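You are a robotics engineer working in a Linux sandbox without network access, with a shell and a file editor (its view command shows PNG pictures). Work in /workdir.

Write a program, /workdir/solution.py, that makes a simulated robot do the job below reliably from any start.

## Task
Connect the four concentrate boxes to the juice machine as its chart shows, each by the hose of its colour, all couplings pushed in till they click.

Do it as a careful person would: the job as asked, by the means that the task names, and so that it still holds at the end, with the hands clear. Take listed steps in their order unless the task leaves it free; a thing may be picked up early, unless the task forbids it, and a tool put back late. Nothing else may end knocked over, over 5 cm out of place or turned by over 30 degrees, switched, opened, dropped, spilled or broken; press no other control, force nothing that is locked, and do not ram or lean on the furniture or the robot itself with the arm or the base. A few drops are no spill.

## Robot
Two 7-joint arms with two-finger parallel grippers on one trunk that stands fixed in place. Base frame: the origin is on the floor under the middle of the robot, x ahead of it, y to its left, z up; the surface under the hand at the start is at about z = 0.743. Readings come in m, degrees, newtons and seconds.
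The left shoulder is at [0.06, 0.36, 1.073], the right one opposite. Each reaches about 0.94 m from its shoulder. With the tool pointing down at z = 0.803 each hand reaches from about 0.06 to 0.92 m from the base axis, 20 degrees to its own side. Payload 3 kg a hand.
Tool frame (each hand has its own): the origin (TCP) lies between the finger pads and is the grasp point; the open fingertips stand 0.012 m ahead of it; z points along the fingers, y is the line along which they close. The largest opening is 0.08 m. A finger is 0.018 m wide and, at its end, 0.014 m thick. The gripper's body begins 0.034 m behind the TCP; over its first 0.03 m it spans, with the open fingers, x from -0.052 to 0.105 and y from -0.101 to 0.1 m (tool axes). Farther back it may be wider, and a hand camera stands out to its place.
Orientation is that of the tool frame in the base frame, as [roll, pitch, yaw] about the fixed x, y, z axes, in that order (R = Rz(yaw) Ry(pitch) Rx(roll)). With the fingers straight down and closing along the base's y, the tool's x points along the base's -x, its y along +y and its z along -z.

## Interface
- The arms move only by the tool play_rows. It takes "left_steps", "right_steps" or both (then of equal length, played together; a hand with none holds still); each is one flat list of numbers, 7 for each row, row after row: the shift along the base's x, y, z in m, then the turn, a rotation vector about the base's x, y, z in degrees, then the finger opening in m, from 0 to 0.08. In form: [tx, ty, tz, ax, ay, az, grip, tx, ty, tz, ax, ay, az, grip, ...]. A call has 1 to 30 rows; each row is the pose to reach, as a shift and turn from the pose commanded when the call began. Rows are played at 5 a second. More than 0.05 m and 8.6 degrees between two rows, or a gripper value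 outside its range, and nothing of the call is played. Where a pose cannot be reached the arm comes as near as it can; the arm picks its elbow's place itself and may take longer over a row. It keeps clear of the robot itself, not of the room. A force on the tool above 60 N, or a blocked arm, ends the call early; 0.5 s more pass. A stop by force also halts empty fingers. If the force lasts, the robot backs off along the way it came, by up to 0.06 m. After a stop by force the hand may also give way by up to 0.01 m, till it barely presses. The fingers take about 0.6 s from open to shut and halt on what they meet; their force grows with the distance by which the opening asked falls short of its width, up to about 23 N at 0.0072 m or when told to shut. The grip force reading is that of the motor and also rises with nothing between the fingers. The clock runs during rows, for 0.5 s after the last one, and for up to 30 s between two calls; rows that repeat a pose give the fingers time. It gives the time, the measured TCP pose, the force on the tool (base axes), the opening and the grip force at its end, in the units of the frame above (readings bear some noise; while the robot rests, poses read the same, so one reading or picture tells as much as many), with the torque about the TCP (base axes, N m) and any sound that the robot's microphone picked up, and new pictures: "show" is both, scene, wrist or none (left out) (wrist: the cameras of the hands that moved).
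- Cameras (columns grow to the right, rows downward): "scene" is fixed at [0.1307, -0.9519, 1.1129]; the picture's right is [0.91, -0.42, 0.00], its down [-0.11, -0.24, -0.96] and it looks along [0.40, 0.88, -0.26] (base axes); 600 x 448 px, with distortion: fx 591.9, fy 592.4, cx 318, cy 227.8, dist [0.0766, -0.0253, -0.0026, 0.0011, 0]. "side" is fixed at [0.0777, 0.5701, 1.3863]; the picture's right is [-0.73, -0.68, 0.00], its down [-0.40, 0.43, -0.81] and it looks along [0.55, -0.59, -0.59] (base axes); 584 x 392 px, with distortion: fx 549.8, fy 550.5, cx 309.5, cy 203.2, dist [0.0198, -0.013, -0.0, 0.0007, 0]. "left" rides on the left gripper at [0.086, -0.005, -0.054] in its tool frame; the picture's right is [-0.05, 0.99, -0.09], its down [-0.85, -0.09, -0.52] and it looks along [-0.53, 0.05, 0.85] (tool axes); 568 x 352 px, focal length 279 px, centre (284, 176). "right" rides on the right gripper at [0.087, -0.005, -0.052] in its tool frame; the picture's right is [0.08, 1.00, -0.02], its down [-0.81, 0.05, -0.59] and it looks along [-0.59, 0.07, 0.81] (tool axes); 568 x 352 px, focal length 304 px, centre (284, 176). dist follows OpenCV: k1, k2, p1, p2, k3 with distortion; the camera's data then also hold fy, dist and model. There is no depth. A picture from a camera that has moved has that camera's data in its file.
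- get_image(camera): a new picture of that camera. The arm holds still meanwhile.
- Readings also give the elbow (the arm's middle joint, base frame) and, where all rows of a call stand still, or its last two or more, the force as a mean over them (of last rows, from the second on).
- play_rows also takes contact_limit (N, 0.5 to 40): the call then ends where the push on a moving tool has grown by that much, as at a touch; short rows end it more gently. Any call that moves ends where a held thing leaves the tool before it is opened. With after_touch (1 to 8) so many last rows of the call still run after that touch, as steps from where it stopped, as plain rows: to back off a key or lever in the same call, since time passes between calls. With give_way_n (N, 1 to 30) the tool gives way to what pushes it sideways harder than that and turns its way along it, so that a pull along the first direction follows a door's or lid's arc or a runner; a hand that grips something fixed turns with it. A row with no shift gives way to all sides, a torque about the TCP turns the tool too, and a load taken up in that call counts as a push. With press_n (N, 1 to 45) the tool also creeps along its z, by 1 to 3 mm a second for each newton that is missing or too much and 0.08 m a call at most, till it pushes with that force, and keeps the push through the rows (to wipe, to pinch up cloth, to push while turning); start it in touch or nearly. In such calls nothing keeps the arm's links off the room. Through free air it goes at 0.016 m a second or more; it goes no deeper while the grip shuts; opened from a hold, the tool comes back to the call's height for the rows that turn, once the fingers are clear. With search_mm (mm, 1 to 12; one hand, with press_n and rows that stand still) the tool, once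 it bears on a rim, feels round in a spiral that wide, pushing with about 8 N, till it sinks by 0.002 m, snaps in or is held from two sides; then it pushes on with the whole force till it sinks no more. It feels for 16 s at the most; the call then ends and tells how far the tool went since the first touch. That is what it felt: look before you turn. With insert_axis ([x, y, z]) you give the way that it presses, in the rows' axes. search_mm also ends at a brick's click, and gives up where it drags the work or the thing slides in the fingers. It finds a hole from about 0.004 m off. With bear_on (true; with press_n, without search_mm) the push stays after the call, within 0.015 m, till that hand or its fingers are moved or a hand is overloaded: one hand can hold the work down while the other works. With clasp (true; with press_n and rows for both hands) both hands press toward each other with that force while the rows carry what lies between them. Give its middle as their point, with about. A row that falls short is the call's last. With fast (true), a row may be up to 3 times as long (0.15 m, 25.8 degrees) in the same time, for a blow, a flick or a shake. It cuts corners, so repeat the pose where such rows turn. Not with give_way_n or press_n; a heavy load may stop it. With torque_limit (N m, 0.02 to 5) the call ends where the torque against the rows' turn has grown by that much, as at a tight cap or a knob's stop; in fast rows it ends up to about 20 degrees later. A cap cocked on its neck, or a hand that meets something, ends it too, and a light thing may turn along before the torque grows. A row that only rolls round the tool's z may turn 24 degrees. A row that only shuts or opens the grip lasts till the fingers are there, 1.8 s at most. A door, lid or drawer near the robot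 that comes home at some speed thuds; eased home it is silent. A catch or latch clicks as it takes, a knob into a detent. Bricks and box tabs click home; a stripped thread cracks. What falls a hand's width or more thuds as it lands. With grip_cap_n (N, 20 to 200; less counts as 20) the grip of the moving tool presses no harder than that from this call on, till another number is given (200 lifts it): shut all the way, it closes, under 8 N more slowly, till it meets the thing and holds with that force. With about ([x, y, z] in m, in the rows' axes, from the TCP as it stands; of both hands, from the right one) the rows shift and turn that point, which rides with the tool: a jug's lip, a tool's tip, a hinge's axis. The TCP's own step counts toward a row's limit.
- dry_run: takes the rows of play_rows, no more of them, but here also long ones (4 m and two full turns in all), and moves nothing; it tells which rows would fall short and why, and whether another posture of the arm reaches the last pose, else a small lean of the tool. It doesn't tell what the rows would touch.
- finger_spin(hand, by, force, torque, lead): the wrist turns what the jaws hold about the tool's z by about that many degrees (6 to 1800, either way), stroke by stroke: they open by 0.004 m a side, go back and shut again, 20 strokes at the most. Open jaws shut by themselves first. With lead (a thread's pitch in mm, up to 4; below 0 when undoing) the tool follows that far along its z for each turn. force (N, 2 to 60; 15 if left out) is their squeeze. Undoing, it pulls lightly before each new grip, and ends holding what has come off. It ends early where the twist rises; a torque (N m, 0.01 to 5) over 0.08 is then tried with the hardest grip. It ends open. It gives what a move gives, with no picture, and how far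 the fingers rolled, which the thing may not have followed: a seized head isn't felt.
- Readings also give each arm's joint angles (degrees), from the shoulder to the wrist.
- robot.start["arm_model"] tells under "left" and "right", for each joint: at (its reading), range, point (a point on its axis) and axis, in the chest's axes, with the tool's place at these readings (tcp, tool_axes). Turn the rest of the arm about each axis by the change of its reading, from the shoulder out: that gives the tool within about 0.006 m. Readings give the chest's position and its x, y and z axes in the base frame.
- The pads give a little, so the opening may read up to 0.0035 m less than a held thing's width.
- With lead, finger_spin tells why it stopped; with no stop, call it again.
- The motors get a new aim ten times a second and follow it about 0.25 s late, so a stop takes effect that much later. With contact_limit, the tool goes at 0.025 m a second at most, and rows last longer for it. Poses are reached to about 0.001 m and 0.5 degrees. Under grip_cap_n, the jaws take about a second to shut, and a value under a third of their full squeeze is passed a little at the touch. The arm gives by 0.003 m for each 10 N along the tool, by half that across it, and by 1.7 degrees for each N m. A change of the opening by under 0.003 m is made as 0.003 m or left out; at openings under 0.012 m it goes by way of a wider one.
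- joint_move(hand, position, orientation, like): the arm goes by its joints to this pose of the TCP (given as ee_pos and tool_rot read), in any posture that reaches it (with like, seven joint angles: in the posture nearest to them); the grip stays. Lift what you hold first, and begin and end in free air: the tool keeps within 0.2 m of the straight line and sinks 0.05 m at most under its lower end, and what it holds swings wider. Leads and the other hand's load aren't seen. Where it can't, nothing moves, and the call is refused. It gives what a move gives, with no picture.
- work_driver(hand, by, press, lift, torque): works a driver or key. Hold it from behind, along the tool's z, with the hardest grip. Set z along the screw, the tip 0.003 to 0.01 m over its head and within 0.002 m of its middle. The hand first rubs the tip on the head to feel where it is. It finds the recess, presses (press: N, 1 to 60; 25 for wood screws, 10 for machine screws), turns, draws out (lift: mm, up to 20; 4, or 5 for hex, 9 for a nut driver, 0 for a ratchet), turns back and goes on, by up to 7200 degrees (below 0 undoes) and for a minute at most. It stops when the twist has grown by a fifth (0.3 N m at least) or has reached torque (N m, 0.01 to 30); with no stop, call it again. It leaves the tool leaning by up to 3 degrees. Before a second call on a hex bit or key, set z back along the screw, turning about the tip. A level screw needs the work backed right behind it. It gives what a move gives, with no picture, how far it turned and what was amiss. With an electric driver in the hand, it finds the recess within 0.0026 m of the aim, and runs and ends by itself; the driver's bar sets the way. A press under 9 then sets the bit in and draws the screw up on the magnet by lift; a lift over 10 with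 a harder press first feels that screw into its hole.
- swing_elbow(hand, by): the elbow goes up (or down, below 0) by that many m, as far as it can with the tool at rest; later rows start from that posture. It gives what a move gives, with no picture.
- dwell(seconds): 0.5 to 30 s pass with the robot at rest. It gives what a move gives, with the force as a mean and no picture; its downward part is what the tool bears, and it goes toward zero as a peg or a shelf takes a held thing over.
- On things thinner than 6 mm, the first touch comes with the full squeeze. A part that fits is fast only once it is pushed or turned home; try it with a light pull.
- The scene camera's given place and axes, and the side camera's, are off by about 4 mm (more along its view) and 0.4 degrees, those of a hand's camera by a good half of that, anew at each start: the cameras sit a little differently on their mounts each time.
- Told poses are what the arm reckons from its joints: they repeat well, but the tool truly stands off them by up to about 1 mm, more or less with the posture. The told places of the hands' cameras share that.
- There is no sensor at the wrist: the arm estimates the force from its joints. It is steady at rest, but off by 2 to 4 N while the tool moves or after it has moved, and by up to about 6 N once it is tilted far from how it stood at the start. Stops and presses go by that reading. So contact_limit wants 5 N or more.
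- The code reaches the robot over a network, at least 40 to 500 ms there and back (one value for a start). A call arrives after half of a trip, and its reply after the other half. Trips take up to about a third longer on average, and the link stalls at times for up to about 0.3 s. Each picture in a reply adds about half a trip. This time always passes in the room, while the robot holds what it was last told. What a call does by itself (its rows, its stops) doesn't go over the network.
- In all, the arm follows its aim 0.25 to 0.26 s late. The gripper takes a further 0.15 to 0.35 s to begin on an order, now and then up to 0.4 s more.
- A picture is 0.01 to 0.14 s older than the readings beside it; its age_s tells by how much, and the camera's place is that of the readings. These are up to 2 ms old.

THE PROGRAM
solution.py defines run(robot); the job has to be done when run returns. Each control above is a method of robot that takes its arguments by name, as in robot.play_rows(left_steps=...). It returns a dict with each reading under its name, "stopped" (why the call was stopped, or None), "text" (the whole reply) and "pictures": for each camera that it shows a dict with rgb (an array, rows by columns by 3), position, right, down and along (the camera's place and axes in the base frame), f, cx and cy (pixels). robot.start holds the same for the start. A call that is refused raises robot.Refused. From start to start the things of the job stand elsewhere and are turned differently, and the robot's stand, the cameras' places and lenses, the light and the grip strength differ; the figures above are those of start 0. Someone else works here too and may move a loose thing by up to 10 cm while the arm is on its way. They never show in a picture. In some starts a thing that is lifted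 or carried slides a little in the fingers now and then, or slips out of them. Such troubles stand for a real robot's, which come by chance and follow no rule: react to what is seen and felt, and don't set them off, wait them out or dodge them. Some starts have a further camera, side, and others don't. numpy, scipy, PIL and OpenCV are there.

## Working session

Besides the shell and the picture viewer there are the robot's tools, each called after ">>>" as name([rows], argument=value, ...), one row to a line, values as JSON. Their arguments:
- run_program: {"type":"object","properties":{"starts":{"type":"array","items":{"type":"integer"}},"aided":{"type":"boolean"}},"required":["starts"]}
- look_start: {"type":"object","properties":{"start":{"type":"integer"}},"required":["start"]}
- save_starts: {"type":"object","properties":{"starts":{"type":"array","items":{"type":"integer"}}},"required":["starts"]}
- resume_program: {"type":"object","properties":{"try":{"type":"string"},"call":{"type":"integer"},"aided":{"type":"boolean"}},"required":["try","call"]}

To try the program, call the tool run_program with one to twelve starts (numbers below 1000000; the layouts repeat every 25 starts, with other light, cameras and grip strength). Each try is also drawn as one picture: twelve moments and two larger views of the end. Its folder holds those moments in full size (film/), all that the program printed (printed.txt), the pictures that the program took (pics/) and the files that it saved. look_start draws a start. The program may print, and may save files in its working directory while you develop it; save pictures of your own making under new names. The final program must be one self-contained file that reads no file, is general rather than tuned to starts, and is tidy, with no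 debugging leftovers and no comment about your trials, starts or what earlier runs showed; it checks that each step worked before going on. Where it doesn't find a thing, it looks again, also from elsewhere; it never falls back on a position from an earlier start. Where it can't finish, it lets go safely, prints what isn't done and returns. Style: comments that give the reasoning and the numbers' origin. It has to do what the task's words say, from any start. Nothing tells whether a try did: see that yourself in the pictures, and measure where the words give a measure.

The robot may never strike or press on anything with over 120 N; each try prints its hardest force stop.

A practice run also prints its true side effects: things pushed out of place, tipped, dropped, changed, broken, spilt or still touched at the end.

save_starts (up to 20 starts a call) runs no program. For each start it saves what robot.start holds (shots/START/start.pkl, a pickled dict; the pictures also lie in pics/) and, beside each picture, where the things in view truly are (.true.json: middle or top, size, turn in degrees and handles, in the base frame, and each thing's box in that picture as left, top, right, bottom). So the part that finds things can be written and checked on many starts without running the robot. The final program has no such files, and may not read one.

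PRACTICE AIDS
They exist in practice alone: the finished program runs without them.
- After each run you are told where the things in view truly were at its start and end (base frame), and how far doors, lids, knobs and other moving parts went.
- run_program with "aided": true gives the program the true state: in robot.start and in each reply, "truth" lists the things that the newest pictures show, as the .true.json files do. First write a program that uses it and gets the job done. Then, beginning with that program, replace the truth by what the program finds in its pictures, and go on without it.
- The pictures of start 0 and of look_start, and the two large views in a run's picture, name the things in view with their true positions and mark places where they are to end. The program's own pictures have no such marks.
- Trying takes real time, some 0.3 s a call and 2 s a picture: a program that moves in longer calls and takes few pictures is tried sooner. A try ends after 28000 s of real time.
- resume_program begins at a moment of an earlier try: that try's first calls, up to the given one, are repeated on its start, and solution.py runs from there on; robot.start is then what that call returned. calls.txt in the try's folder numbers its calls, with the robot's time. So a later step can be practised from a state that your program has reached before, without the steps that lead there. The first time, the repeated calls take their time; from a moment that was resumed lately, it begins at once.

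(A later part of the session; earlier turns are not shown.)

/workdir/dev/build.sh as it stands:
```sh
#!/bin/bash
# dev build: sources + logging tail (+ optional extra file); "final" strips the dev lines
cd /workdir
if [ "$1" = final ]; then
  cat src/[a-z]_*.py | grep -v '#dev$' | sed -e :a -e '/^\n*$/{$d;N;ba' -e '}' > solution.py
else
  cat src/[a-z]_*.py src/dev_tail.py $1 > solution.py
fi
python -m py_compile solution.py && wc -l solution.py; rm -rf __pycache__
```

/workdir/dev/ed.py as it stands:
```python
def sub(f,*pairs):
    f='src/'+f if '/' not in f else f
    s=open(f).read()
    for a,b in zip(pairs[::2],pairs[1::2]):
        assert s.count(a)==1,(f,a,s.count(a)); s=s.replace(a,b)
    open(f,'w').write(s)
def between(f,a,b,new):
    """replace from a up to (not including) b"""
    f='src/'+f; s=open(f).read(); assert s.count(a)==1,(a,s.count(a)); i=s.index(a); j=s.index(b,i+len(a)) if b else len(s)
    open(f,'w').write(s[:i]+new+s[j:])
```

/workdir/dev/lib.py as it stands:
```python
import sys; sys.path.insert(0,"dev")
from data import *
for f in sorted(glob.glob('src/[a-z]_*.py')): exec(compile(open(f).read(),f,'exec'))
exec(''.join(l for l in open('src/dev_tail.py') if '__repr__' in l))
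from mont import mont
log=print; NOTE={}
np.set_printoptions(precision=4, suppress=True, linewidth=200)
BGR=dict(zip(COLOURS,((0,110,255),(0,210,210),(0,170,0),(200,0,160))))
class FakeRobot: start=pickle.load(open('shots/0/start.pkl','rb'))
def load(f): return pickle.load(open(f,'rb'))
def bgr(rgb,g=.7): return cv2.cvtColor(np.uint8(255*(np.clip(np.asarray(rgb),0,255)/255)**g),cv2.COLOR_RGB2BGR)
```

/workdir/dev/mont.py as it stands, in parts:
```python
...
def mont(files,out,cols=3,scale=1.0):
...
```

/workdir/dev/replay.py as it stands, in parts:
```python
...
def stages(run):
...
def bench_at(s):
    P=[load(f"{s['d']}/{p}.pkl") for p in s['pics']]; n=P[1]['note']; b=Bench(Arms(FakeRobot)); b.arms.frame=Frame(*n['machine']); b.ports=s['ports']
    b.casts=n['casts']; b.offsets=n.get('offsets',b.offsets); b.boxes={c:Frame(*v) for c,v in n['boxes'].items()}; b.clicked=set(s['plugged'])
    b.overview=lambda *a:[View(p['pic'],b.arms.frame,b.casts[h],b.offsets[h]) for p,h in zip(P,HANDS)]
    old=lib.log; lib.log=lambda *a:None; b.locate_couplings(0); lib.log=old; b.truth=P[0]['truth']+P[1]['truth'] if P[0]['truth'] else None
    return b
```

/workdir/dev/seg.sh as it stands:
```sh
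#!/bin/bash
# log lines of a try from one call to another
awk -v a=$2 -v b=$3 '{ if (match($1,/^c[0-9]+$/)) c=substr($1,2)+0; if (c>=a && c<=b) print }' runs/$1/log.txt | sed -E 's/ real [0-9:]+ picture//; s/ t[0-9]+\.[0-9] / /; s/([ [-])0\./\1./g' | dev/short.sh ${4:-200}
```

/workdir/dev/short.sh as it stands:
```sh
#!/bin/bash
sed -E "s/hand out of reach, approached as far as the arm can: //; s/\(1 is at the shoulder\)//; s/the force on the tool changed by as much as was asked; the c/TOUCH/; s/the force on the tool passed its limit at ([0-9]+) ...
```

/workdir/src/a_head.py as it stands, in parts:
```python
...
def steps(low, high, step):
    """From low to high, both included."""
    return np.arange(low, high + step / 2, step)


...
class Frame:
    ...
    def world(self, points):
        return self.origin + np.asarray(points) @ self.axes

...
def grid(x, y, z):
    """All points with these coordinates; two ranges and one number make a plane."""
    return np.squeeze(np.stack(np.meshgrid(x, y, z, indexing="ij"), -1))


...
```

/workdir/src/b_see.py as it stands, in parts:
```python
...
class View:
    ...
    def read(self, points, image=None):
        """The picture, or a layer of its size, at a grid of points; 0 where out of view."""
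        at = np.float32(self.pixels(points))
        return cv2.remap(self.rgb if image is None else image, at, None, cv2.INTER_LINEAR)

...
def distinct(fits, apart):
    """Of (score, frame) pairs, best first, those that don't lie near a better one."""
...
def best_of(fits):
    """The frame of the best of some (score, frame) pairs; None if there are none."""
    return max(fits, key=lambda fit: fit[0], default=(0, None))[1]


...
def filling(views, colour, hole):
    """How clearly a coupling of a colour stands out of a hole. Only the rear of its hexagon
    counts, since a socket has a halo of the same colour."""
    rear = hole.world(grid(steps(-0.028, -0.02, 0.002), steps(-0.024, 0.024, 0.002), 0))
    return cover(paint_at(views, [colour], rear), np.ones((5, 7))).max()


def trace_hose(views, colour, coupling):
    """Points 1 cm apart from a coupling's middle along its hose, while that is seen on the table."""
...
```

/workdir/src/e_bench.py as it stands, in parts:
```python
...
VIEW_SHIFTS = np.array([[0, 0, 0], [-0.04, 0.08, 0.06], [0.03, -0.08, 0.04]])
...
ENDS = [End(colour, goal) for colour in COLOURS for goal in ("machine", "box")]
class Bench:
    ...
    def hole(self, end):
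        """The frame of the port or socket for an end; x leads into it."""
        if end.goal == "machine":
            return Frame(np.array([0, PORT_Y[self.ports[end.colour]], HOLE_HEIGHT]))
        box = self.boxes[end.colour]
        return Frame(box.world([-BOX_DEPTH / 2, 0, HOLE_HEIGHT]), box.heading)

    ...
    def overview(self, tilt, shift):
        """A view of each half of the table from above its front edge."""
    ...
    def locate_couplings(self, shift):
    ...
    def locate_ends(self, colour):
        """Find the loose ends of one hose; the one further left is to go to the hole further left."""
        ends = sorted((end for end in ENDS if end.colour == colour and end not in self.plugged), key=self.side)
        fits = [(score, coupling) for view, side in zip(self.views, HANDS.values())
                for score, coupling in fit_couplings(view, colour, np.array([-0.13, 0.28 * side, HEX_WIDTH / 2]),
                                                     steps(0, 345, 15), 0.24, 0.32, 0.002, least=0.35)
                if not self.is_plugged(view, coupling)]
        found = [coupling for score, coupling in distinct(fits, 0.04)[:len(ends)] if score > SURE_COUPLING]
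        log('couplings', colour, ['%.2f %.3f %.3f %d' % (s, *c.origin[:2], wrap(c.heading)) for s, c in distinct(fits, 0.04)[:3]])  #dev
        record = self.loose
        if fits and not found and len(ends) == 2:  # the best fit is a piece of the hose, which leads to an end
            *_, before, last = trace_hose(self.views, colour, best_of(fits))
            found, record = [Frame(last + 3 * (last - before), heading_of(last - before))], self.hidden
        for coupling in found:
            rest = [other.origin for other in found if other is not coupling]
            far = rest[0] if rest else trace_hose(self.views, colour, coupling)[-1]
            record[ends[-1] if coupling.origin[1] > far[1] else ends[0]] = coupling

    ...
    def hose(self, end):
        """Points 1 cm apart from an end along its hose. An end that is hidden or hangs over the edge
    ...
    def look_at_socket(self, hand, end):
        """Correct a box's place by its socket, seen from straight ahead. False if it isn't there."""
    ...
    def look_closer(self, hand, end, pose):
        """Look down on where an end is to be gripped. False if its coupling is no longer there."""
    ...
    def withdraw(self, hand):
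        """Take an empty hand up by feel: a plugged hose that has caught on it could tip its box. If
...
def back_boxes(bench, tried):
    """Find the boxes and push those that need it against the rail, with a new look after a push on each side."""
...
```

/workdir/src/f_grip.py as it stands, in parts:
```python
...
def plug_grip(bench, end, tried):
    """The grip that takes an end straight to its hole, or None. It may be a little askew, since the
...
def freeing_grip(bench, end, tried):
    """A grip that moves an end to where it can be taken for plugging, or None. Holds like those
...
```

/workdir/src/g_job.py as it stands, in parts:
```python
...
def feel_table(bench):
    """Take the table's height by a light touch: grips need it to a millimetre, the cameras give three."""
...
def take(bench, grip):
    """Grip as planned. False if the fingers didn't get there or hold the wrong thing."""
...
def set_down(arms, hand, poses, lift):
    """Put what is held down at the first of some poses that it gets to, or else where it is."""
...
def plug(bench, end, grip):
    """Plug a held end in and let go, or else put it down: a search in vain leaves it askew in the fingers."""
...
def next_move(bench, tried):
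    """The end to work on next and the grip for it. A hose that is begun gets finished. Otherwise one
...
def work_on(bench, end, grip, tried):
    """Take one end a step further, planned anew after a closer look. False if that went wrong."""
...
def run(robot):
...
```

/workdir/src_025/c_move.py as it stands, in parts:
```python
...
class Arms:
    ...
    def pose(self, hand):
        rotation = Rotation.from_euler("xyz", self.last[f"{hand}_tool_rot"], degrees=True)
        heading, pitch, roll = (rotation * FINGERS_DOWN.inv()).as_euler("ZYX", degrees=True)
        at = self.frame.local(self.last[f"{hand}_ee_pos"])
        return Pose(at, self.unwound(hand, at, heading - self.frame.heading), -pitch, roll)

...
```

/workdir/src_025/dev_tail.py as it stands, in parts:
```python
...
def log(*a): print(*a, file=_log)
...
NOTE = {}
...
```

```bash
cd /workdir && cat > /tmp/e.py <<'EOF'
import sys; sys.path.insert(0,'dev')
from ed import *
between('g_job.py','def work_on','def run(','''def work_on(bench, end, grip, tried, boxes_fresh):
    """Take one end a step further, planned anew after a closer look. False if that went wrong."""
    if not bench.look_closer(grip.hand, end, grip.pose):
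        tried.append(grip.pose)
        return False
    grip = plug_grip(bench, end, tried) or freeing_grip(bench, end, tried) or grip
    if end.goal == "box" and end in bench.loose and not grip.set_down:
        if not (bench.look_at_socket(grip.hand, end) or boxes_fresh):
            return False
    log('GRIP', grip)  #dev
    tried.append(grip.pose)
    worked = take(bench, grip)
    if not worked: log('take failed')  #dev
    if worked and grip.set_down:
        set_down(bench.arms, grip.hand, [grip.set_down, grip.pose], grip.lift)
    elif worked:
        worked = plug(bench, end, grip)
    bench.arms.grip(grip.hand, grip.opening)
    bench.withdraw(grip.hand)
    return worked


def connect_all(bench):
    pushes, tried = [], {end: [] for end in ENDS}
    shifts = itertools.cycle(VIEW_SHIFTS)
    shift, worked = next(shifts), False
    for turn in range(32):
        if not worked:  # whatever went wrong, a box may have been moved
            back_boxes(bench, pushes)
        bench.locate_couplings(shift)
        if len(bench.plugged) == len(ENDS):
            return
        if turn == 0:
            feel_table(bench)
        end, grip = next_move(bench, tried)
        log('NEXT', end, grip)  #dev
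        if end is None:
            shift, worked = next(shifts), False
            NOTE['idle'] = NOTE.get('idle', 0) + 1  #dev
            if NOTE['idle'] > 3: return  #dev
        else:
            worked = work_on(bench, end, grip, tried[end], boxes_fresh=not worked)


''')
EOF
python /tmp/e.py && dev/build.sh && cat > dev/t24.py <<'EOF'
# what the present planner would do at each stage of old tries
from replay import *
import time
def one(run):
    out=[]; 
    for n,s in enumerate(stages(run)):
        t=time.process_time(); b=bench_at(s); t1=time.process_time(); lib.log=lambda *a:None
        V=b.overview(); f=max([filling(V,e.colour,b.hole(e)) for e in ENDS if e not in b.clicked])
        e,g=next_move(b,{e:[] for e in ENDS}); t2=time.process_time()
        sh=lambda e:'--' if e is None else e.colour[0]+e.goal[0]
        out.append('%d:%s%s>%s%s%s%s%s'%(n,sh(s['end']),'f'*('->' in s['line']),sh(e),'f'*bool(g and g.set_down),' fill%.2f'%f if f>.1 else '',' hid' if b.hidden else '',' %.0fs'%(t2-t1) if t2-t1>4 else ''))
    return run[-3:]+' '+' | '.join(out)+' see %.1fs'%(t1-t)
if __name__=='__main__':
    from multiprocessing import Pool
    print('\n'.join(Pool(2).map(one,[d[5:] for d in sorted(glob.glob('runs/%s*'%sys.argv[1])) if stages(d[5:])],1)))
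EOF
time python dev/t24.py 025
```

```text
1475 solution.py
401 0:ybf>obf | 1:yb>obf | 2:ymf>ymf | 3:ym>ym | 4:omf>obf | 5:pbf>pbf | 6:pbf>obf | 7:obf>obf | 8:pb>pb | 9:pmf>pmf | 10:pm>pm | 11:gb>gb | 12:gmf>gm | 13:gm>gm | 14:gmf>gmf | 15:gmf>gm | 16:obf>gm | 17:gmf>gm | 18:obf>gmf | 19:obf>gmf | 20:gmf>gmf | 21:gmf>gmf | 22:gm>gm | 23:omf>obf | 24:om>obf | 25:omf>obf see 0.8s
404 0:ybf>ybf | 1:yb>yb | 2:ymf>ymf | 3:ym>ym | 4:obf>ob | 5:obf>ob | 6:obf>ob | 7:omf>omf | 8:omf>omf | 9:omf>omf | 10:om>om | 11:gbf>gbf hid | 12:gb>gb hid | 13:gm>gm hid | 14:-->-- hid | 15:-->-- hid | 16:-->-- hid | 17:-->-- hid see 0.7s
405 0:obf>ob | 1:ob>ob | 2:omf>om | 3:om>om | 4:yb>yb | 5:ymf>ymf | 6:ym>ym | 7:pb>pb | 8:pmf>pmf | 9:pm>pm | 10:gb>gb | 11:gmf>gm | 12:gm>gm see 0.8s
406 0:gbf>gbf | 1:pb>pb | 2:pmf>pmf | 3:pmf>pmf | 4:pm>pm | 5:obf>obf | 6:ob>ob | 7:obf>ob | 8:obf>ob | 9:gb>ob | 10:gb>ob | 11:gbf>gb fill1.00 | 12:ybf>gb fill1.00 | 13:yb>gb fill1.00 | 14:ybf>gb fill1.00 | 15:yb>gb fill1.00 | 16:ym>gb fill1.00 | 17:gm>gb fill1.00 | 18:gbf>gb fill1.00 | 19:gbf>gb fill1.00 | 20:gbf>gb fill1.00 | 21:gbf>gb fill1.00 | 22:omf>ob fill1.00 | 23:gbf>gbf fill1.00 | 24:gbf>gb fill1.00 | 25:gbf>gb fill1.00 see 1.6s
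408 0:pbf>pb | 1:obf>obf | 2:om>om | 3:pb>pb | 4:pmf>pmf | 5:pm>pm | 6:yb>yb | 7:ymf>ymf | 8:ymf>ymf | 9:ym>ym | 10:gbf>gbf | 11:gbf>gbf | 12:gbf>gbf | 13:gbf>gbf | 14:gmf>gb | 15:gm>gbf | 16:gbf>gb | 17:gb>gb | 18:gb>gb | 19:gb>gb see 0.8s
410 0:obf>obf | 1:obf>ob | 2:ob>ob | 3:omf>om | 4:omf>om | 5:om>om | 6:pb>pb | 7:pmf>pmf | 8:pm>pm | 9:gbf>gbf | 10:ybf>ybf | 11:ybf>yb | 12:ym>ym | 13:gbf>gbf | 14:gb>gb | 15:gb>gb | 16:gmf>gmf | 17:gm>gm see 0.8s
412 0:pbf>pb | 1:pb>pb | 2:pmf>pmf | 3:pmf>pmf | 4:pmf>pmf | 5:pm>pm | 6:obf>ob | 7:ob>ob | 8:omf>omf | 9:om>om | 10:yb>yb | 11:ymf>ymf | 12:ymf>ymf | 13:ym>ym | 14:gbf>gbf | 15:gmf>gbf fill0.17 | 16:gm>gbf fill0.15 | 17:-->-- | 18:gbf>gbf | 19:gbf>gbf | 20:gbf>gbf | 21:gbf>gbf | 22:gb>gb see 0.8s
415 0:yb>ybf | 1:yb>ybf | 2:yb>ybf | 3:yb>ybf | 4:obf>ybf | 5:obf>ybf | 6:omf>omf | 7:om>om | 8:omf>om | 9:omf>omf | 10:pbf>om | 11:pb>om | 12:pmf>om | 13:pm>omf | 14:gb>omf | 15:gmf>omf | 16:gm>omf | 17:gm>gm | 18:omf>omf | 19:omf>omf | 20:om>om | 21:ymf>yb | 22:ymf>ybf | 23:ymf>ybf | 24:-->-- hid | 25:-->ybf hid see 0.8s
416 0:obf>pbf | 1:pbf>pbf | 2:pb>pb | 3:pmf>pmf | 4:pmf>pmf | 5:pmf>pmf | 6:pmf>pmf | 7:ybf>pm | 8:obf>pm | 9:obf>pm | 10:omf>pm | 11:omf>om | 12:yb>pmf | 13:ymf>pmf | 14:ym>ym | 15:ym>ym | 16:ym>ym | 17:ym>ym | 18:ym>ym | 19:ym>ym | 20:ym>ym | 21:pmf>ym | 22:pm>ymf | 23:pmf>pmf | 24:pm>pm | 25:ym>pm see 2.3s
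419 0:gbf>gbf | 1:obf>obf | 2:ob>ob | 3:omf>omf | 4:om>om | 5:pb>pb | 6:pb>pb | 7:pb>pb | 8:pb>pb | 9:ybf>pb | 10:ybf>pb | 11:yb>pbf | 12:ymf>ym | 13:ym>ym | 14:ym>ym | 15:gbf>pbf | 16:gb>pbf | 17:gm>gm | 18:pmf>pbf | 19:pm>pbf | 20:pb>pb see 0.8s
424 0:gb>gb | 1:gm>gm | 2:pbf>pbf | 3:obf>obf | 4:obf>obf | 5:obf>obf | 6:obf>obf | 7:pb>obf | 8:pm>pm | 9:pmf>pmf | 10:pm>pm | 11:ybf>obf | 12:yb>obf | 13:ymf>ymf | 14:ym>ym | 15:omf>obf | 16:om>obf | 17:obf>obf | 18:obf>obf | 19:obf>obf | 20:obf>obf | 21:obf>ob | 22:ob>ob see 0.8s
real	5m24.599s
user	10m10.479s
sys	0m2.052s
```

```bash
cd /workdir && cat > dev/t25.py <<'EOF'
# python dev/t25.py RUNDIR:stage[:end] ... : what is seen and planned at a stage
from replay import *
ims=[]; S=.0012
for a in sys.argv[1:]:
    run,n,*e=a.split(':'); s=stages(run)[int(n)]; b=bench_at(s); V=b.overview()
    xs,ys=-steps(-.1,.40,S),-steps(-.6,.6,S); G=grid(xs,ys,.008); px=lambda p:(int((.6-p[1])/S),int((.1-p[0])/S))
    im=np.ascontiguousarray(bgr(np.where((G[...,1]>0)[...,None],V[0].read(G),V[1].read(G)),.85))
    if e: end=[x for x in ENDS if x.colour[0]+x.goal[0]==e[0]][0]; g=plug_grip(b,end,[]) or freeing_grip(b,end,[])
    else: end,g=next_move(b,{e:[] for e in ENDS})
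    print(a,end,g,'hidden',b.hidden)
    for c in b.loose.values(): cv2.circle(im,px(c.world([.03,0,0])),2,(255,255,0),-1)
    if end:
        for p in b.hose(end)[::2]: cv2.circle(im,px(p),1,(0,0,255),-1)
    if g:
        cv2.circle(im,px(g.pose.at),8,(0,0,255),1)
        if g.set_down: cv2.arrowedLine(im,px(g.pose.at),px(g.set_down.at),(0,0,255),1)
    ims.append(im)
mont(ims,'view/a.png',1,1)
EOF
python dev/t25.py 025_start404:14:pb 025_start416:14; dev/seg.sh 025_start416 375 384
```

```text
025_start404:14:pb purple/box None hidden {purple/box: Frame(origin=array([-0.1605,  0.14  ,  0.009 ]), heading=np.float64(-75.0))}
025_start416:14 yellow/machine right (-0.121 -0.005 0.0155 h75 t30) hidden {}
 c375 p083_right
 filled .19 .67 .79 1.00
couplings yellow ['0.88 -.116 .012 75']
couplings green ['0.87 -.238 .120 105','0.71 -.108 -.428 -75']
couplings purple ['0.86 -.124 .220 75']
NEXT yellow/machine right (-.121 -.005 .0155 h75 t30)
 c376 r [-.1293 -.0347 .2495] 75 -0 -1 F [2.2,.1,1.7] g .0798 J 13 -6 56 -46 
 c376 l [-.4428 .6375 .4523] -0 -0 -0 F [.9,1.9,.4] g .08 J -29 -17 84 -17 
 c377 p084_right
closer yellow/machine ['0.90 -.122 .015 81']
GRIP right (-.125 -.003 .0155 h81 t30)
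 c378 r [-.1285 -.0326 .2502] 81 0 0 F [.9,.9,-.3] g .0336 J 14 -5 57 -53 
 c378 l [-.4428 .6375 .4531] -0 0 0 F [.7,1.5,-.3] g .08 J -29 -17 83 -17 
 c379 r [-.1247 -.0026 .0404] 81 30 -0 F [1.7,-1.4,1.9] g .0336 J 36 7 14 -76 {cl11} 
 c380 r [-.1242 -.0032 .0218] 81 30 -0 F [.6,1.5,2.6] g .0336 J 35 6 12 -76 {cl7} TOUCH 
take failed
 c381 r [-.1243 -.0032 .0218] 81 30 -0 F [.8,1.4,2.9] g .0336 J 35 6 12 -76 
 c382 r [-.1301 -.0323 .3095] 81 -0 -0 F [1.0,1.0,-.2] g .0336 J 13 -4 64 -53 {cl11} 
 c383 l [-.2629 .2749 .4749] 0 17 -0 F [1.9,.6,-.8] g .08 J -1 -6 61 20 
 c383 r [-.2621 -.2652 .4741] 0 17 0 F [2.3,1.0,.2] g .08 J 6 3 61 1 
 c384 p085_left
```

View /workdir/view/a.png

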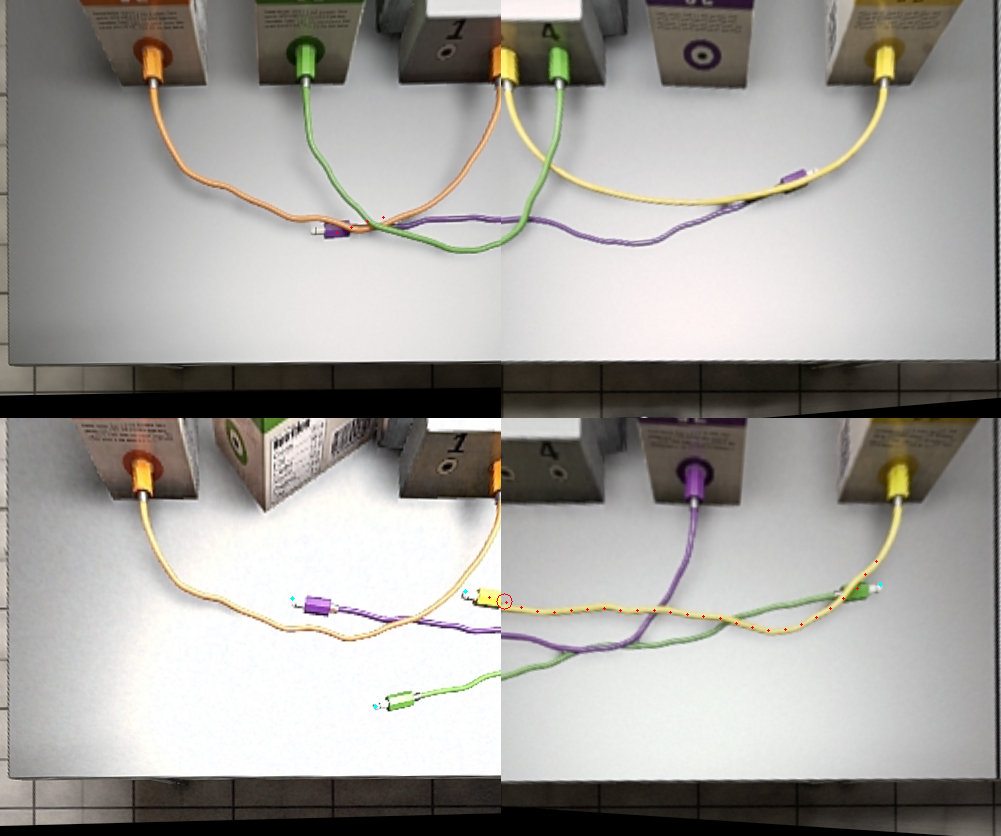

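```bash
cd /workdir && cat > /tmp/e.py <<'EOF'
import sys; sys.path.insert(0,'dev')
from ed import *
sub('e_bench.py','''  # the best fit is a piece of the hose, which leads to an end
            *_, before, last = trace_hose(self.views, colour, best_of(fits))
''','''  # poor fits are pieces of the hose, which lead to an end
            traces = [trace_hose(self.views, colour, piece) for _, piece in distinct(fits, 0.04)[:8]]
            *_, before, last = max(traces, key=len)
''','least=0.35','least=0.25')
EOF
python /tmp/e.py; python dev/t25.py 025_start404:14 025_start404:15 025_start415:24; grep -n "couplings purple" runs/025_start404/log.txt | tail -1; time python dev/t10.py 0:110 | tail -12 | cut -c1-220
```

```text
  hold 1.30 + 0.83 at 10 skew 0 of 56
025_start404:14 purple/box left (-0.181 -0.200 0.0132 h-63 t5) -> (-0.211 -0.240 0.0132 h-67 t5) hidden {purple/machine: Frame(origin=array([-0.1859,  0.2418,  0.009 ]), heading=np.float64(95.99999999999999))}
  hold 2.55 + 1.02 at 20 skew 0 of 56
025_start404:15 purple/box left (-0.185 -0.196 0.0132 h-59 t5) -> (-0.305 -0.176 0.0132 h-83 t5) hidden {purple/machine: Frame(origin=array([-0.1748,  0.1472,  0.009 ]), heading=np.float64(99.00000000000003))}
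  hold 1.74 + 1.98 at 12 skew 0 of 28
  hold 1.74 + 1.28 at 12 skew 0 of 28
  hold 1.80 + 1.19 at 14 skew 0 of 28
025_start415:24 yellow/box left (-0.249 0.031 0.0132 h-34 t5) -> (-0.219 0.111 0.0132 h4 t5) hidden {yellow/box: Frame(origin=array([-0.1141,  0.0107,  0.009 ]), heading=np.float64(-9.939233379573481e-15))}
604:couplings purple []
pushes 4.818181818181818 failed 2 of 110
stops, skids [0.9636 0.0091]
5 213 3 ['orange 0.067 0.478 25']
82 305 14 ['green -0.017 0.218 -17']
real	8m16.267s
user	16m21.963s
sys	0m3.011s
```

```bash
cd /workdir && dev/build.sh && time python dev/mock.py 025_start405 200
```

```text
1476 solution.py
ok, cut off
real	0m53.455s
user	0m53.426s
sys	0m0.336s
```

>>> run_program(starts=[401,406,413,415,416,504,502,503,507,509,511,514], aided=true)

```text
start 401: the program ran to its end; ended at 1425 s after 397 calls; force stops 0; side effects: none; picture: runs/026_start401/film.png
truly, at the start (base frame, m): orange hose middle [0.635, -0.128, 0.739]; orange coupling middle [0.623, 0.158, 0.744], turned 165.0 degrees; orange coupling middle [0.627, -0.415, 0.744], turned 100.0 degrees; green hose middle [0.486, -0.181, 0.742]; green coupling middle [0.454, 0.101, 0.744], turned 175.0 degrees; green coupling middle [0.455, -0.462, 0.744], turned -20.0 degrees; purple hose middle [0.641, -0.124, 0.742]; purple coupling middle [0.547, 0.132, 0.744], turned 7.0 degrees; purple coupling middle [0.589, -0.385, 0.744], turned -125.0 degrees; yellow hose middle [0.524, -0.068, 0.739]; yellow coupling middle [0.521, 0.214, 0.744], turned 147.0 degrees; yellow coupling middle [0.456, -0.343, 0.744], turned 136.0 degrees; grape concentrate box middle [0.751, -0.346, 0.83], turned -96.0 degrees; pineapple concentrate box middle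 [0.72, -0.512, 0.83], turned -57.0 degrees; apple concentrate box middle [0.773, 0.094, 0.83], turned -80.0 degrees; orange concentrate box middle [0.785, 0.311, 0.83], turned -55.0 degrees
truly, at the end (base frame, m): orange hose middle [0.646, 0.143, 0.761]; orange coupling middle [0.755, 0.353, 0.784], turned 84.0 degrees; orange coupling middle [0.713, -0.085, 0.785], turned -86.0 degrees; green hose middle [0.586, -0.035, 0.763]; green coupling middle [0.731, 0.113, 0.784], turned 86.0 degrees; green coupling middle [0.702, -0.2, 0.785], turned 84.0 degrees; purple hose middle [0.564, -0.171, 0.758]; purple coupling middle [0.668, -0.341, 0.784], turned 86.0 degrees; purple coupling middle [0.718, -0.027, 0.785], turned 85.0 degrees; yellow hose middle [0.493, -0.216, 0.753]; yellow coupling middle [0.707, -0.142, 0.785], turned 85.0 degrees; yellow coupling middle [0.472, -0.442, 0.744], turned 25.0 degrees
Not done: the yellow hose isn't connected to the box.

start 406: the program ran to its end; ended at 625 s after 173 calls; force stops 0; side effects: ju grape box tipped; ju grape box was pushed out of place; picture: runs/026_start406/film.png
truly, at the start (base frame, m): orange hose middle [0.613, -0.057, 0.749]; orange coupling middle [0.613, 0.229, 0.753], turned 172.0 degrees; orange coupling middle [0.613, -0.343, 0.753], turned 141.0 degrees; green hose middle [0.483, -0.097, 0.751]; green coupling middle [0.424, 0.175, 0.753], turned -13.0 degrees; green coupling middle [0.481, -0.382, 0.753], turned 158.0 degrees; purple hose middle [0.623, -0.136, 0.751]; purple coupling middle [0.69, 0.142, 0.753], turned 157.0 degrees; purple coupling middle [0.575, -0.418, 0.753], turned 2.0 degrees; yellow hose middle [0.494, 0.002, 0.75]; yellow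 coupling middle [0.51, 0.285, 0.753], turned -2.0 degrees; yellow coupling middle [0.518, -0.274, 0.754], turned -74.0 degrees; apple concentrate box middle [0.746, 0.27, 0.839], turned -64.0 degrees; grape concentrate box middle [0.746, -0.248, 0.839], turned -99.0 degrees; orange concentrate box middle [0.753, 0.471, 0.839], turned -29.0 degrees; pineapple concentrate box middle [0.783, -0.461, 0.839], turned -122.0 degrees
truly, at the end (base frame, m): orange hose middle [0.609, -0.057, 0.749]; orange coupling middle [0.613, 0.231, 0.753], turned 177.0 degrees; orange coupling middle [0.613, -0.343, 0.753], turned 179.0 degrees; green hose middle [0.517, 0.058, 0.749]; green coupling middle [0.577, 0.337, 0.753], turned 160.0 degrees; green coupling middle [0.494, -0.226, 0.753], turned 171.0 degrees; purple hose middle [0.596, -0.137, 0.829]; purple coupling middle [0.478, 0.081, 0.754], turned 26.0 degrees; purple coupling middle [0.749, -0.256, 0.919], turned -11.0 degrees; yellow hose middle [0.498, 0.055, 0.75]; yellow coupling middle [0.516, 0.34, 0.753], turned 173.0 degrees; yellow coupling middle [0.518, -0.228, 0.754], turned -79.0 degrees
Stopped: the four boxes can't be made out.
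Not done: the orange hose isn't connected to the machine.
Not done: the orange hose isn't connected to the box.
Not done: the yellow hose isn't connected to the machine.
Not done: the yellow hose isn't connected to the box.
Not done: the green hose isn't connected to the machine.
Not done: the green hose isn't connected to the box.
Not done: the purple hose isn't connected to the machine.
Not done: the purple hose isn't connected to the box.

start 413: the program ran to its end; ended at 1493 s after 398 calls; force stops 0; side effects: none; picture: runs/026_start413/film.png
truly, at the start (base frame, m): orange hose middle [0.714, -0.037, 0.753]; orange coupling middle [0.636, 0.231, 0.757], turned -164.0 degrees; orange coupling middle [0.695, -0.315, 0.757], turned -10.0 degrees; green hose middle [0.542, -0.249, 0.754]; green coupling middle [0.508, 0.034, 0.757], turned -162.0 degrees; green coupling middle [0.577, -0.532, 0.757], turned 4.0 degrees; purple hose middle [0.646, -0.156, 0.753]; purple coupling middle [0.64, 0.12, 0.757], turned -166.0 degrees; purple coupling middle [0.599, -0.435, 0.757], turned 168.0 degrees; yellow hose middle [0.554, -0.114, 0.754]; yellow coupling middle [0.533, 0.171, 0.757], turned 2.0 degrees; yellow coupling middle [0.581, -0.397, 0.757], turned -143.0 degrees; grape concentrate box middle [0.829, -0.35, 0.843], turned -120.0 degrees; pineapple concentrate box middle [0.826, -0.527, 0.843], turned -78.0 degrees
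truly, at the end (base frame, m): orange hose middle [0.687, 0.101, 0.77]; orange coupling middle [0.788, 0.307, 0.798], turned 53.0 degrees; orange coupling middle [0.792, -0.099, 0.798], turned -93.0 degrees; green hose middle [0.663, -0.066, 0.773]; green coupling middle [0.791, 0.103, 0.798], turned -88.0 degrees; green coupling middle [0.793, -0.215, 0.798], turned -119.0 degrees; purple hose middle [0.671, -0.221, 0.772]; purple coupling middle [0.791, -0.041, 0.798], turned 114.0 degrees; purple coupling middle [0.795, -0.388, 0.798], turned -116.0 degrees; yellow hose middle [0.678, -0.341, 0.774]; yellow coupling middle [0.792, -0.157, 0.798], turned 91.0 degrees; yellow coupling middle [0.796, -0.528, 0.798], turned 90.0 degrees

start 415: the program ran to its end; ended at 1213 s after 338 calls; force stops 0; side effects: none; picture: runs/026_start415/film.png
truly, at the start (base frame, m): orange hose middle [0.681, -0.03, 0.756]; orange coupling middle [0.667, 0.255, 0.759], turned 167.0 degrees; orange coupling middle [0.735, -0.311, 0.759], turned 21.0 degrees; green hose middle [0.487, 0.024, 0.754]; green coupling middle [0.482, 0.304, 0.759], turned -7.0 degrees; green coupling middle [0.587, -0.236, 0.759], turned -162.0 degrees; purple hose middle [0.618, -0.12, 0.754]; purple coupling middle [0.575, 0.16, 0.759], turned 14.0 degrees; purple coupling middle [0.725, -0.383, 0.759], turned 82.0 degrees; yellow hose middle [0.678, -0.096, 0.756]; yellow coupling middle [0.749, 0.167, 0.759], turned -173.0 degrees; yellow coupling middle [0.609, -0.36, 0.759], turned -4.0 degrees; grape concentrate box middle [0.853, -0.245, 0.845], turned -77.0 degrees; apple concentrate box middle [0.842, 0.225, 0.845], turned -69.0 degrees; orange concentrate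 box middle [0.832, 0.367, 0.845], turned -76.0 degrees; pineapple concentrate box middle [0.876, -0.472, 0.845], turned -112.0 degrees
truly, at the end (base frame, m): orange hose middle [0.65, 0.172, 0.771]; orange coupling middle [0.755, 0.367, 0.799], turned -37.0 degrees; orange coupling middle [0.776, 0.001, 0.8], turned -176.0 degrees; green hose middle [0.651, 0.052, 0.776]; green coupling middle [0.763, 0.241, 0.799], turned 89.0 degrees; green coupling middle [0.783, -0.115, 0.8], turned -46.0 degrees; purple hose middle [0.643, -0.109, 0.773]; purple coupling middle [0.772, 0.058, 0.8], turned 98.0 degrees; purple coupling middle [0.771, -0.248, 0.8], turned -106.0 degrees; yellow hose middle [0.676, -0.272, 0.772]; yellow coupling middle [0.779, -0.057, 0.8], turned 91.0 degrees; yellow coupling middle [0.785, -0.469, 0.799], turned 166.0 degrees

start 416: the program ran to its end; ended at 2567 s after 634 calls; force stops 0; side effects: none; picture: runs/026_start416/film.png
truly, at the start (base frame, m): orange hose middle [0.673, -0.074, 0.753]; orange coupling middle [0.688, 0.212, 0.756], turned 166.0 degrees; orange coupling middle [0.672, -0.36, 0.756], turned -13.0 degrees; green hose middle [0.602, -0.255, 0.752]; green coupling middle [0.55, 0.026, 0.756], turned -79.0 degrees; green coupling middle [0.648, -0.538, 0.756], turned 159.0 degrees; purple hose middle [0.684, -0.18, 0.752]; purple coupling middle [0.782, 0.085, 0.756], turned 12.0 degrees; purple coupling middle [0.675, -0.456, 0.756], turned 179.0 degrees; yellow hose middle [0.564, -0.009, 0.752]; yellow coupling middle [0.673, 0.254, 0.756], turned 120.0 degrees; yellow coupling middle [0.484, -0.28, 0.756], turned 158.0 degrees; pineapple concentrate box middle [0.783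, -0.525, 0.842], turned -139.0 degrees; grape concentrate box middle [0.8, -0.354, 0.842], turned -117.0 degrees; orange concentrate box middle [0.808, 0.321, 0.842], turned -55.0 degrees; apple concentrate box middle [0.875, 0.127, 0.842], turned -146.0 degrees
truly, at the end (base frame, m): orange hose middle [0.689, 0.103, 0.772]; orange coupling middle [0.817, 0.289, 0.797], turned 31.0 degrees; orange coupling middle [0.785, -0.095, 0.797], turned -93.0 degrees; green hose middle [0.55, -0.139, 0.761]; green coupling middle [0.505, 0.079, 0.756], turned -28.0 degrees; green coupling middle [0.776, -0.211, 0.797], turned 83.0 degrees; purple hose middle [0.651, -0.193, 0.767]; purple coupling middle [0.79, -0.037, 0.797], turned 59.0 degrees; purple coupling middle [0.765, -0.36, 0.797], turned 103.0 degrees; yellow hose middle [0.638, -0.379, 0.767]; yellow coupling middle [0.697, -0.128, 0.76], turned 94.0 degrees; yellow coupling middle [0.747, -0.586, 0.797], turned 118.0 degrees
Not done: the yellow hose isn't connected to the machine.
Not done: the green hose isn't connected to the box.

start 504: the program ran to its end; ended at 1066 s after 288 calls; force stops 0; side effects: none; picture: runs/026_start504/film.png
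truly, at the start (base frame, m): orange hose middle [0.543, 0.112, 0.746]; orange coupling middle [0.493, 0.394, 0.75], turned -177.0 degrees; orange coupling middle [0.558, -0.173, 0.75], turned 72.0 degrees; green hose middle [0.387, 0.025, 0.746]; green coupling middle [0.403, 0.308, 0.75], turned 24.0 degrees; green coupling middle [0.441, -0.248, 0.75], turned -172.0 degrees; purple hose middle [0.506, 0.014, 0.746]; purple coupling middle [0.482, 0.298, 0.75], turned 147.0 degrees; purple coupling middle [0.558, -0.264, 0.75], turned -174.0 degrees; yellow hose middle [0.587, 0.056, 0.746]; yellow coupling middle [0.549, 0.338, 0.75], turned -176.0 degrees; yellow coupling middle [0.667, -0.213, 0.75], turned -145.0 degrees; grape concentrate box middle [0.727, -0.109, 0.836], turned -104.0 degrees; orange concentrate box middle [0.641, 0.521, 0.836], turned -71.0 degrees; apple concentrate box middle [0.705, 0.347, 0.836], turned -72.0 degrees; pineapple concentrate box middle [0.749, -0.283, 0.836], turned -118.0 degrees
truly, at the end (base frame, m): orange hose middle [0.519, 0.308, 0.764]; orange coupling middle [0.612, 0.512, 0.791], turned 89.0 degrees; orange coupling middle [0.652, 0.14, 0.791], turned -90.0 degrees; green hose middle [0.516, 0.15, 0.764]; green coupling middle [0.624, 0.331, 0.791], turned 93.0 degrees; green coupling middle [0.665, 0.024, 0.791], turned -111.0 degrees; purple hose middle [0.541, 0.013, 0.762]; purple coupling middle [0.645, 0.197, 0.791], turned -78.0 degrees; purple coupling middle [0.683, -0.133, 0.791], turned -110.0 degrees; yellow hose middle [0.59, -0.145, 0.764]; yellow coupling middle [0.658, 0.082, 0.791], turned 88.0 degrees; yellow coupling middle [0.706, -0.343, 0.791], turned 100.0 degrees

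start 502: the program ran to its end; ended at 929 s after 259 calls; force stops 0; side effects: none; picture: runs/026_start502/film.png
truly, at the start (base frame, m): orange hose middle [0.593, -0.114, 0.74]; orange coupling middle [0.659, 0.159, 0.744], turned -27.0 degrees; orange coupling middle [0.585, -0.4, 0.744], turned 72.0 degrees; green hose middle [0.44, -0.268, 0.74]; green coupling middle [0.46, 0.016, 0.744], turned 107.0 degrees; green coupling middle [0.421, -0.552, 0.744], turned 166.0 degrees; purple hose middle [0.543, -0.284, 0.742]; purple coupling middle [0.579, -0.008, 0.745], turned -84.0 degrees; purple coupling middle [0.508, -0.56, 0.744], turned -166.0 degrees; yellow hose middle [0.492, -0.168, 0.74]; yellow coupling middle [0.509, 0.117, 0.744], turned 142.0 degrees; yellow coupling middle [0.474, -0.454, 0.744], turned 167.0 degrees; apple concentrate box middle [0.758, 0.029, 0.83], turned -79.0 degrees; orange concentrate box middle [0.811, 0.193, 0.83], turned -64.0 degrees; grape concentrate box middle [0.721, -0.494, 0.83], turned -102.0 degrees; pineapple concentrate box middle [0.728, -0.643, 0.83], turned -106.0 degrees
truly, at the end (base frame, m): orange hose middle [0.633, 0.029, 0.76]; orange coupling middle [0.748, 0.238, 0.785], turned 75.0 degrees; orange coupling middle [0.696, -0.197, 0.785], turned -78.0 degrees; green hose middle [0.583, -0.127, 0.759]; green coupling middle [0.725, 0.041, 0.785], turned -87.0 degrees; green coupling middle [0.682, -0.313, 0.785], turned 84.0 degrees; purple hose middle [0.561, -0.304, 0.758]; purple coupling middle [0.702, -0.14, 0.785], turned 88.0 degrees; purple coupling middle [0.663, -0.485, 0.785], turned -154.0 degrees; yellow hose middle [0.553, -0.438, 0.761]; yellow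 coupling middle [0.689, -0.255, 0.785], turned -96.0 degrees; yellow coupling middle [0.644, -0.639, 0.785], turned -105.0 degrees

start 503: the program ran to its end; ended at 1289 s after 387 calls; force stops 0; side effects: ju pineapple b on the floor; picture: runs/026_start503/film.png
truly, at the start (base frame, m): orange hose middle [0.609, -0.064, 0.745]; orange coupling middle [0.578, 0.219, 0.75], turned 178.0 degrees; orange coupling middle [0.616, -0.35, 0.75], turned 137.0 degrees; green hose middle [0.494, -0.212, 0.745]; green coupling middle [0.388, 0.042, 0.75], turned 141.0 degrees; green coupling middle [0.473, -0.484, 0.75], turned -6.0 degrees; purple hose middle [0.548, -0.213, 0.745]; purple coupling middle [0.495, 0.067, 0.75], turned 158.0 degrees; purple coupling middle [0.576, -0.498, 0.75], turned 170.0 degrees; yellow hose middle [0.639, -0.009, 0.745]; yellow coupling middle [0.583, 0.268, 0.75], turned -177.0 degrees; yellow coupling middle [0.658, -0.294, 0.75], turned 166.0 degrees; apple concentrate box middle [0.747, 0.147, 0.836], turned -86.0 degrees; orange concentrate box middle [0.777, 0.296, 0.836], turned -91.0 degrees; grape concentrate box middle [0.778, -0.308, 0.836], turned -85.0 degrees; pineapple concentrate box middle [0.77, -0.527, 0.836], turned -86.0 degrees
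truly, at the end (base frame, m): orange hose middle [0.578, 0.096, 0.766]; orange coupling middle [0.692, 0.287, 0.791], turned -33.0 degrees; orange coupling middle [0.706, -0.065, 0.791], turned -106.0 degrees; green hose middle [0.569, -0.032, 0.763]; green coupling middle [0.682, 0.127, 0.791], turned 137.0 degrees; green coupling middle [0.711, -0.181, 0.79], turned -106.0 degrees; purple hose middle [0.571, -0.176, 0.766]; purple coupling middle [0.703, -0.008, 0.791], turned 116.0 degrees; purple coupling middle [0.698, -0.318, 0.791], turned -104.0 degrees; yellow hose middle [0.266, 0.058, 0.033]; yellow coupling middle [0.088, 0.143, 0.055], turned 33.0 degrees; yellow coupling middle [0.396, 0.237, 0.01], turned -8.0 degrees
Not done: the yellow hose isn't connected to the machine.
Not done: the yellow hose isn't connected to the box.

start 507: the program ran to its end; ended at 1171 s after 341 calls; force stops 0; side effects: none; picture: runs/026_start507/film.png
truly, at the start (base frame, m): orange hose middle [0.606, 0.101, 0.749]; orange coupling middle [0.514, 0.359, 0.75], turned -140.0 degrees; orange coupling middle [0.676, -0.168, 0.75], turned -62.0 degrees; green hose middle [0.442, 0.011, 0.745]; green coupling middle [0.396, 0.293, 0.75], turned 91.0 degrees; green coupling middle [0.488, -0.271, 0.75], turned 173.0 degrees; purple hose middle [0.632, -0.028, 0.745]; purple coupling middle [0.565, 0.25, 0.75], turned 6.0 degrees; purple coupling middle [0.698, -0.306, 0.75], turned -119.0 degrees; yellow hose middle [0.549, -0.083, 0.745]; yellow coupling middle [0.479, 0.184, 0.75], turned -167.0 degrees; yellow coupling middle [0.524, -0.363, 0.75], turned 158.0 degrees; apple concentrate box middle [0.713, 0.198, 0.835], turned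 -75.0 degrees; pineapple concentrate box middle [0.795, -0.415, 0.835], turned -77.0 degrees; grape concentrate box middle [0.83, -0.254, 0.835], turned -90.0 degrees; orange concentrate box middle [0.751, 0.382, 0.835], turned -91.0 degrees
truly, at the end (base frame, m): orange hose middle [0.587, 0.167, 0.763]; orange coupling middle [0.678, 0.372, 0.79], turned -27.0 degrees; orange coupling middle [0.718, -0.007, 0.79], turned -101.0 degrees; green hose middle [0.586, 0.019, 0.765]; green coupling middle [0.698, 0.197, 0.79], turned 81.0 degrees; green coupling middle [0.73, -0.123, 0.791], turned -62.0 degrees; purple hose middle [0.603, -0.127, 0.76]; purple coupling middle [0.712, 0.05, 0.79], turned 65.0 degrees; purple coupling middle [0.746, -0.268, 0.79], turned -107.0 degrees; yellow hose middle [0.623, -0.259, 0.766]; yellow coupling middle [0.724, -0.065, 0.79], turned -78.0 degrees; yellow coupling middle [0.762, -0.42, 0.79], turned -131.0 degrees

start 509: the program ran to its end; ended at 1765 s after 526 calls; force stops 6, the hardest at 88 N; side effects: none; picture: runs/026_start509/film.png
truly, at the start (base frame, m): orange hose middle [0.56, -0.064, 0.752]; orange coupling middle [0.576, 0.22, 0.755], turned 172.0 degrees; orange coupling middle [0.521, -0.347, 0.755], turned -103.0 degrees; green hose middle [0.417, -0.021, 0.75]; green coupling middle [0.44, 0.248, 0.755], turned -171.0 degrees; green coupling middle [0.395, -0.286, 0.755], turned -165.0 degrees; purple hose middle [0.54, -0.198, 0.752]; purple coupling middle [0.541, 0.088, 0.755], turned 47.0 degrees; purple coupling middle [0.537, -0.483, 0.755], turned -174.0 degrees; yellow hose middle [0.411, -0.109, 0.752]; yellow coupling middle [0.487, 0.153,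 0.755], turned -126.0 degrees; yellow coupling middle [0.462, -0.379, 0.755], turned -162.0 degrees; apple concentrate box middle [0.735, 0.124, 0.841], turned -80.0 degrees; grape concentrate box middle [0.7, -0.326, 0.841], turned -109.0 degrees; orange concentrate box middle [0.76, 0.313, 0.841], turned -100.0 degrees; pineapple concentrate box middle [0.703, -0.508, 0.841], turned -92.0 degrees
truly, at the end (base frame, m): orange hose middle [0.604, 0.151, 0.768]; orange coupling middle [0.722, 0.328, 0.795], turned -94.0 degrees; orange coupling middle [0.689, -0.067, 0.796], turned -95.0 degrees; green hose middle [0.564, -0.024, 0.769]; green coupling middle [0.705, 0.131, 0.796], turned 39.0 degrees; green coupling middle [0.68, -0.183, 0.796], turned -102.0 degrees; purple hose middle [0.555, -0.147, 0.771]; purple coupling middle [0.694, -0.009, 0.795], turned 85.0 degrees; purple coupling middle [0.669, -0.331, 0.796], turned 86.0 degrees; yellow hose middle [0.556, -0.308, 0.77]; yellow coupling middle [0.684, -0.125, 0.795], turned 62.0 degrees; yellow coupling middle [0.655, -0.492, 0.795], turned -112.0 degrees

start 511: the program ran to its end; ended at 887 s after 252 calls; force stops 0; side effects: none; picture: runs/026_start511/film.png
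truly, at the start (base frame, m): orange hose middle [0.647, 0.016, 0.75]; orange coupling middle [0.617, 0.299, 0.755], turned -179.0 degrees; orange coupling middle [0.702, -0.259, 0.755], turned -165.0 degrees; green hose middle [0.467, -0.146, 0.749]; green coupling middle [0.542, 0.119, 0.755], turned -29.0 degrees; green coupling middle [0.53, -0.401, 0.755], turned -139.0 degrees; purple hose middle [0.597, -0.111, 0.752]; purple coupling middle [0.615, 0.167, 0.755], turned -116.0 degrees; purple coupling middle [0.62, -0.396, 0.755], turned 9.0 degrees; yellow hose middle [0.564, 0.034, 0.75]; yellow coupling middle [0.519, 0.313, 0.755], turned 180.0 degrees; yellow coupling middle [0.604, -0.247, 0.755], turned -165.0 degrees; apple concentrate box middle [0.804, 0.18, 0.841], turned -72.0 degrees; grape concentrate box middle [0.848, -0.239, 0.841], turned -90.0 degrees; pineapple concentrate box middle [0.825, -0.446, 0.841], turned -81.0 degrees; orange concentrate box middle [0.787, 0.34, 0.841], turned -95.0 degrees
truly, at the end (base frame, m): orange hose middle [0.644, 0.159, 0.772]; orange coupling middle [0.768, 0.336, 0.795], turned -85.0 degrees; orange coupling middle [0.775, 0.006, 0.795], turned -90.0 degrees; green hose middle [0.632, 0.032, 0.771]; green coupling middle [0.75, 0.193, 0.796], turned -79.0 degrees; green coupling middle [0.777, -0.11, 0.796], turned 19.0 degrees; purple hose middle [0.636, -0.086, 0.765]; purple coupling middle [0.774, 0.064, 0.796], turned 91.0 degrees; purple coupling middle [0.756, -0.24, 0.795], turned -155.0 degrees; yellow hose middle [0.667, -0.253, 0.775]; yellow coupling middle [0.776, -0.052, 0.796], turned -86.0 degrees; yellow coupling middle [0.782, -0.447, 0.796], turned -112.0 degrees

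start 514: the program ran to its end; ended at 2034 s after 540 calls; force stops 1, the hardest at 72 N; side effects: none; picture: runs/026_start514/film.png
truly, at the start (base frame, m): orange hose middle [0.573, -0.003, 0.74]; orange coupling middle [0.517, 0.278, 0.742], turned 150.0 degrees; orange coupling middle [0.605, -0.288, 0.743], turned -93.0 degrees; green hose middle [0.426, -0.214, 0.74]; green coupling middle [0.399, 0.07, 0.742], turned 11.0 degrees; green coupling middle [0.498, -0.488, 0.742], turned -164.0 degrees; purple hose middle [0.599, -0.185, 0.738]; purple coupling middle [0.628, 0.097, 0.742], turned 150.0 degrees; purple coupling middle [0.61, -0.465, 0.742], turned -175.0 degrees; yellow hose middle [0.418, -0.028, 0.74]; yellow coupling middle [0.445, 0.253, 0.742], turned -8.0 degrees; yellow coupling middle [0.478, -0.298, 0.742], turned -155.0 degrees; apple concentrate box middle [0.722, 0.143, 0.828], turned -76.0 degrees; grape concentrate box middle [0.721, -0.323, 0.828], turned -108.0 degrees; orange concentrate box middle [0.703, 0.389, 0.828], turned -64.0 degrees; pineapple concentrate box middle [0.717, -0.486, 0.828], turned -120.0 degrees
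truly, at the end (base frame, m): orange hose middle [0.567, 0.144, 0.757]; orange coupling middle [0.681, 0.34, 0.783], turned 68.0 degrees; orange coupling middle [0.671, -0.049, 0.783], turned -90.0 degrees; green hose middle [0.544, -0.007, 0.758]; green coupling middle [0.677, 0.153, 0.783], turned -45.0 degrees; green coupling middle [0.669, -0.164, 0.784], turned -12.0 degrees; purple hose middle [0.546, -0.156, 0.758]; purple coupling middle [0.672, 0.009, 0.783], turned 89.0 degrees; purple coupling middle [0.666, -0.33, 0.783], turned 3.0 degrees; yellow hose middle [0.544, -0.286, 0.76]; yellow coupling middle [0.67, -0.107, 0.784], turned -91.0 degrees; yellow coupling middle [0.662, -0.462, 0.783], turned -92.0 degrees
```

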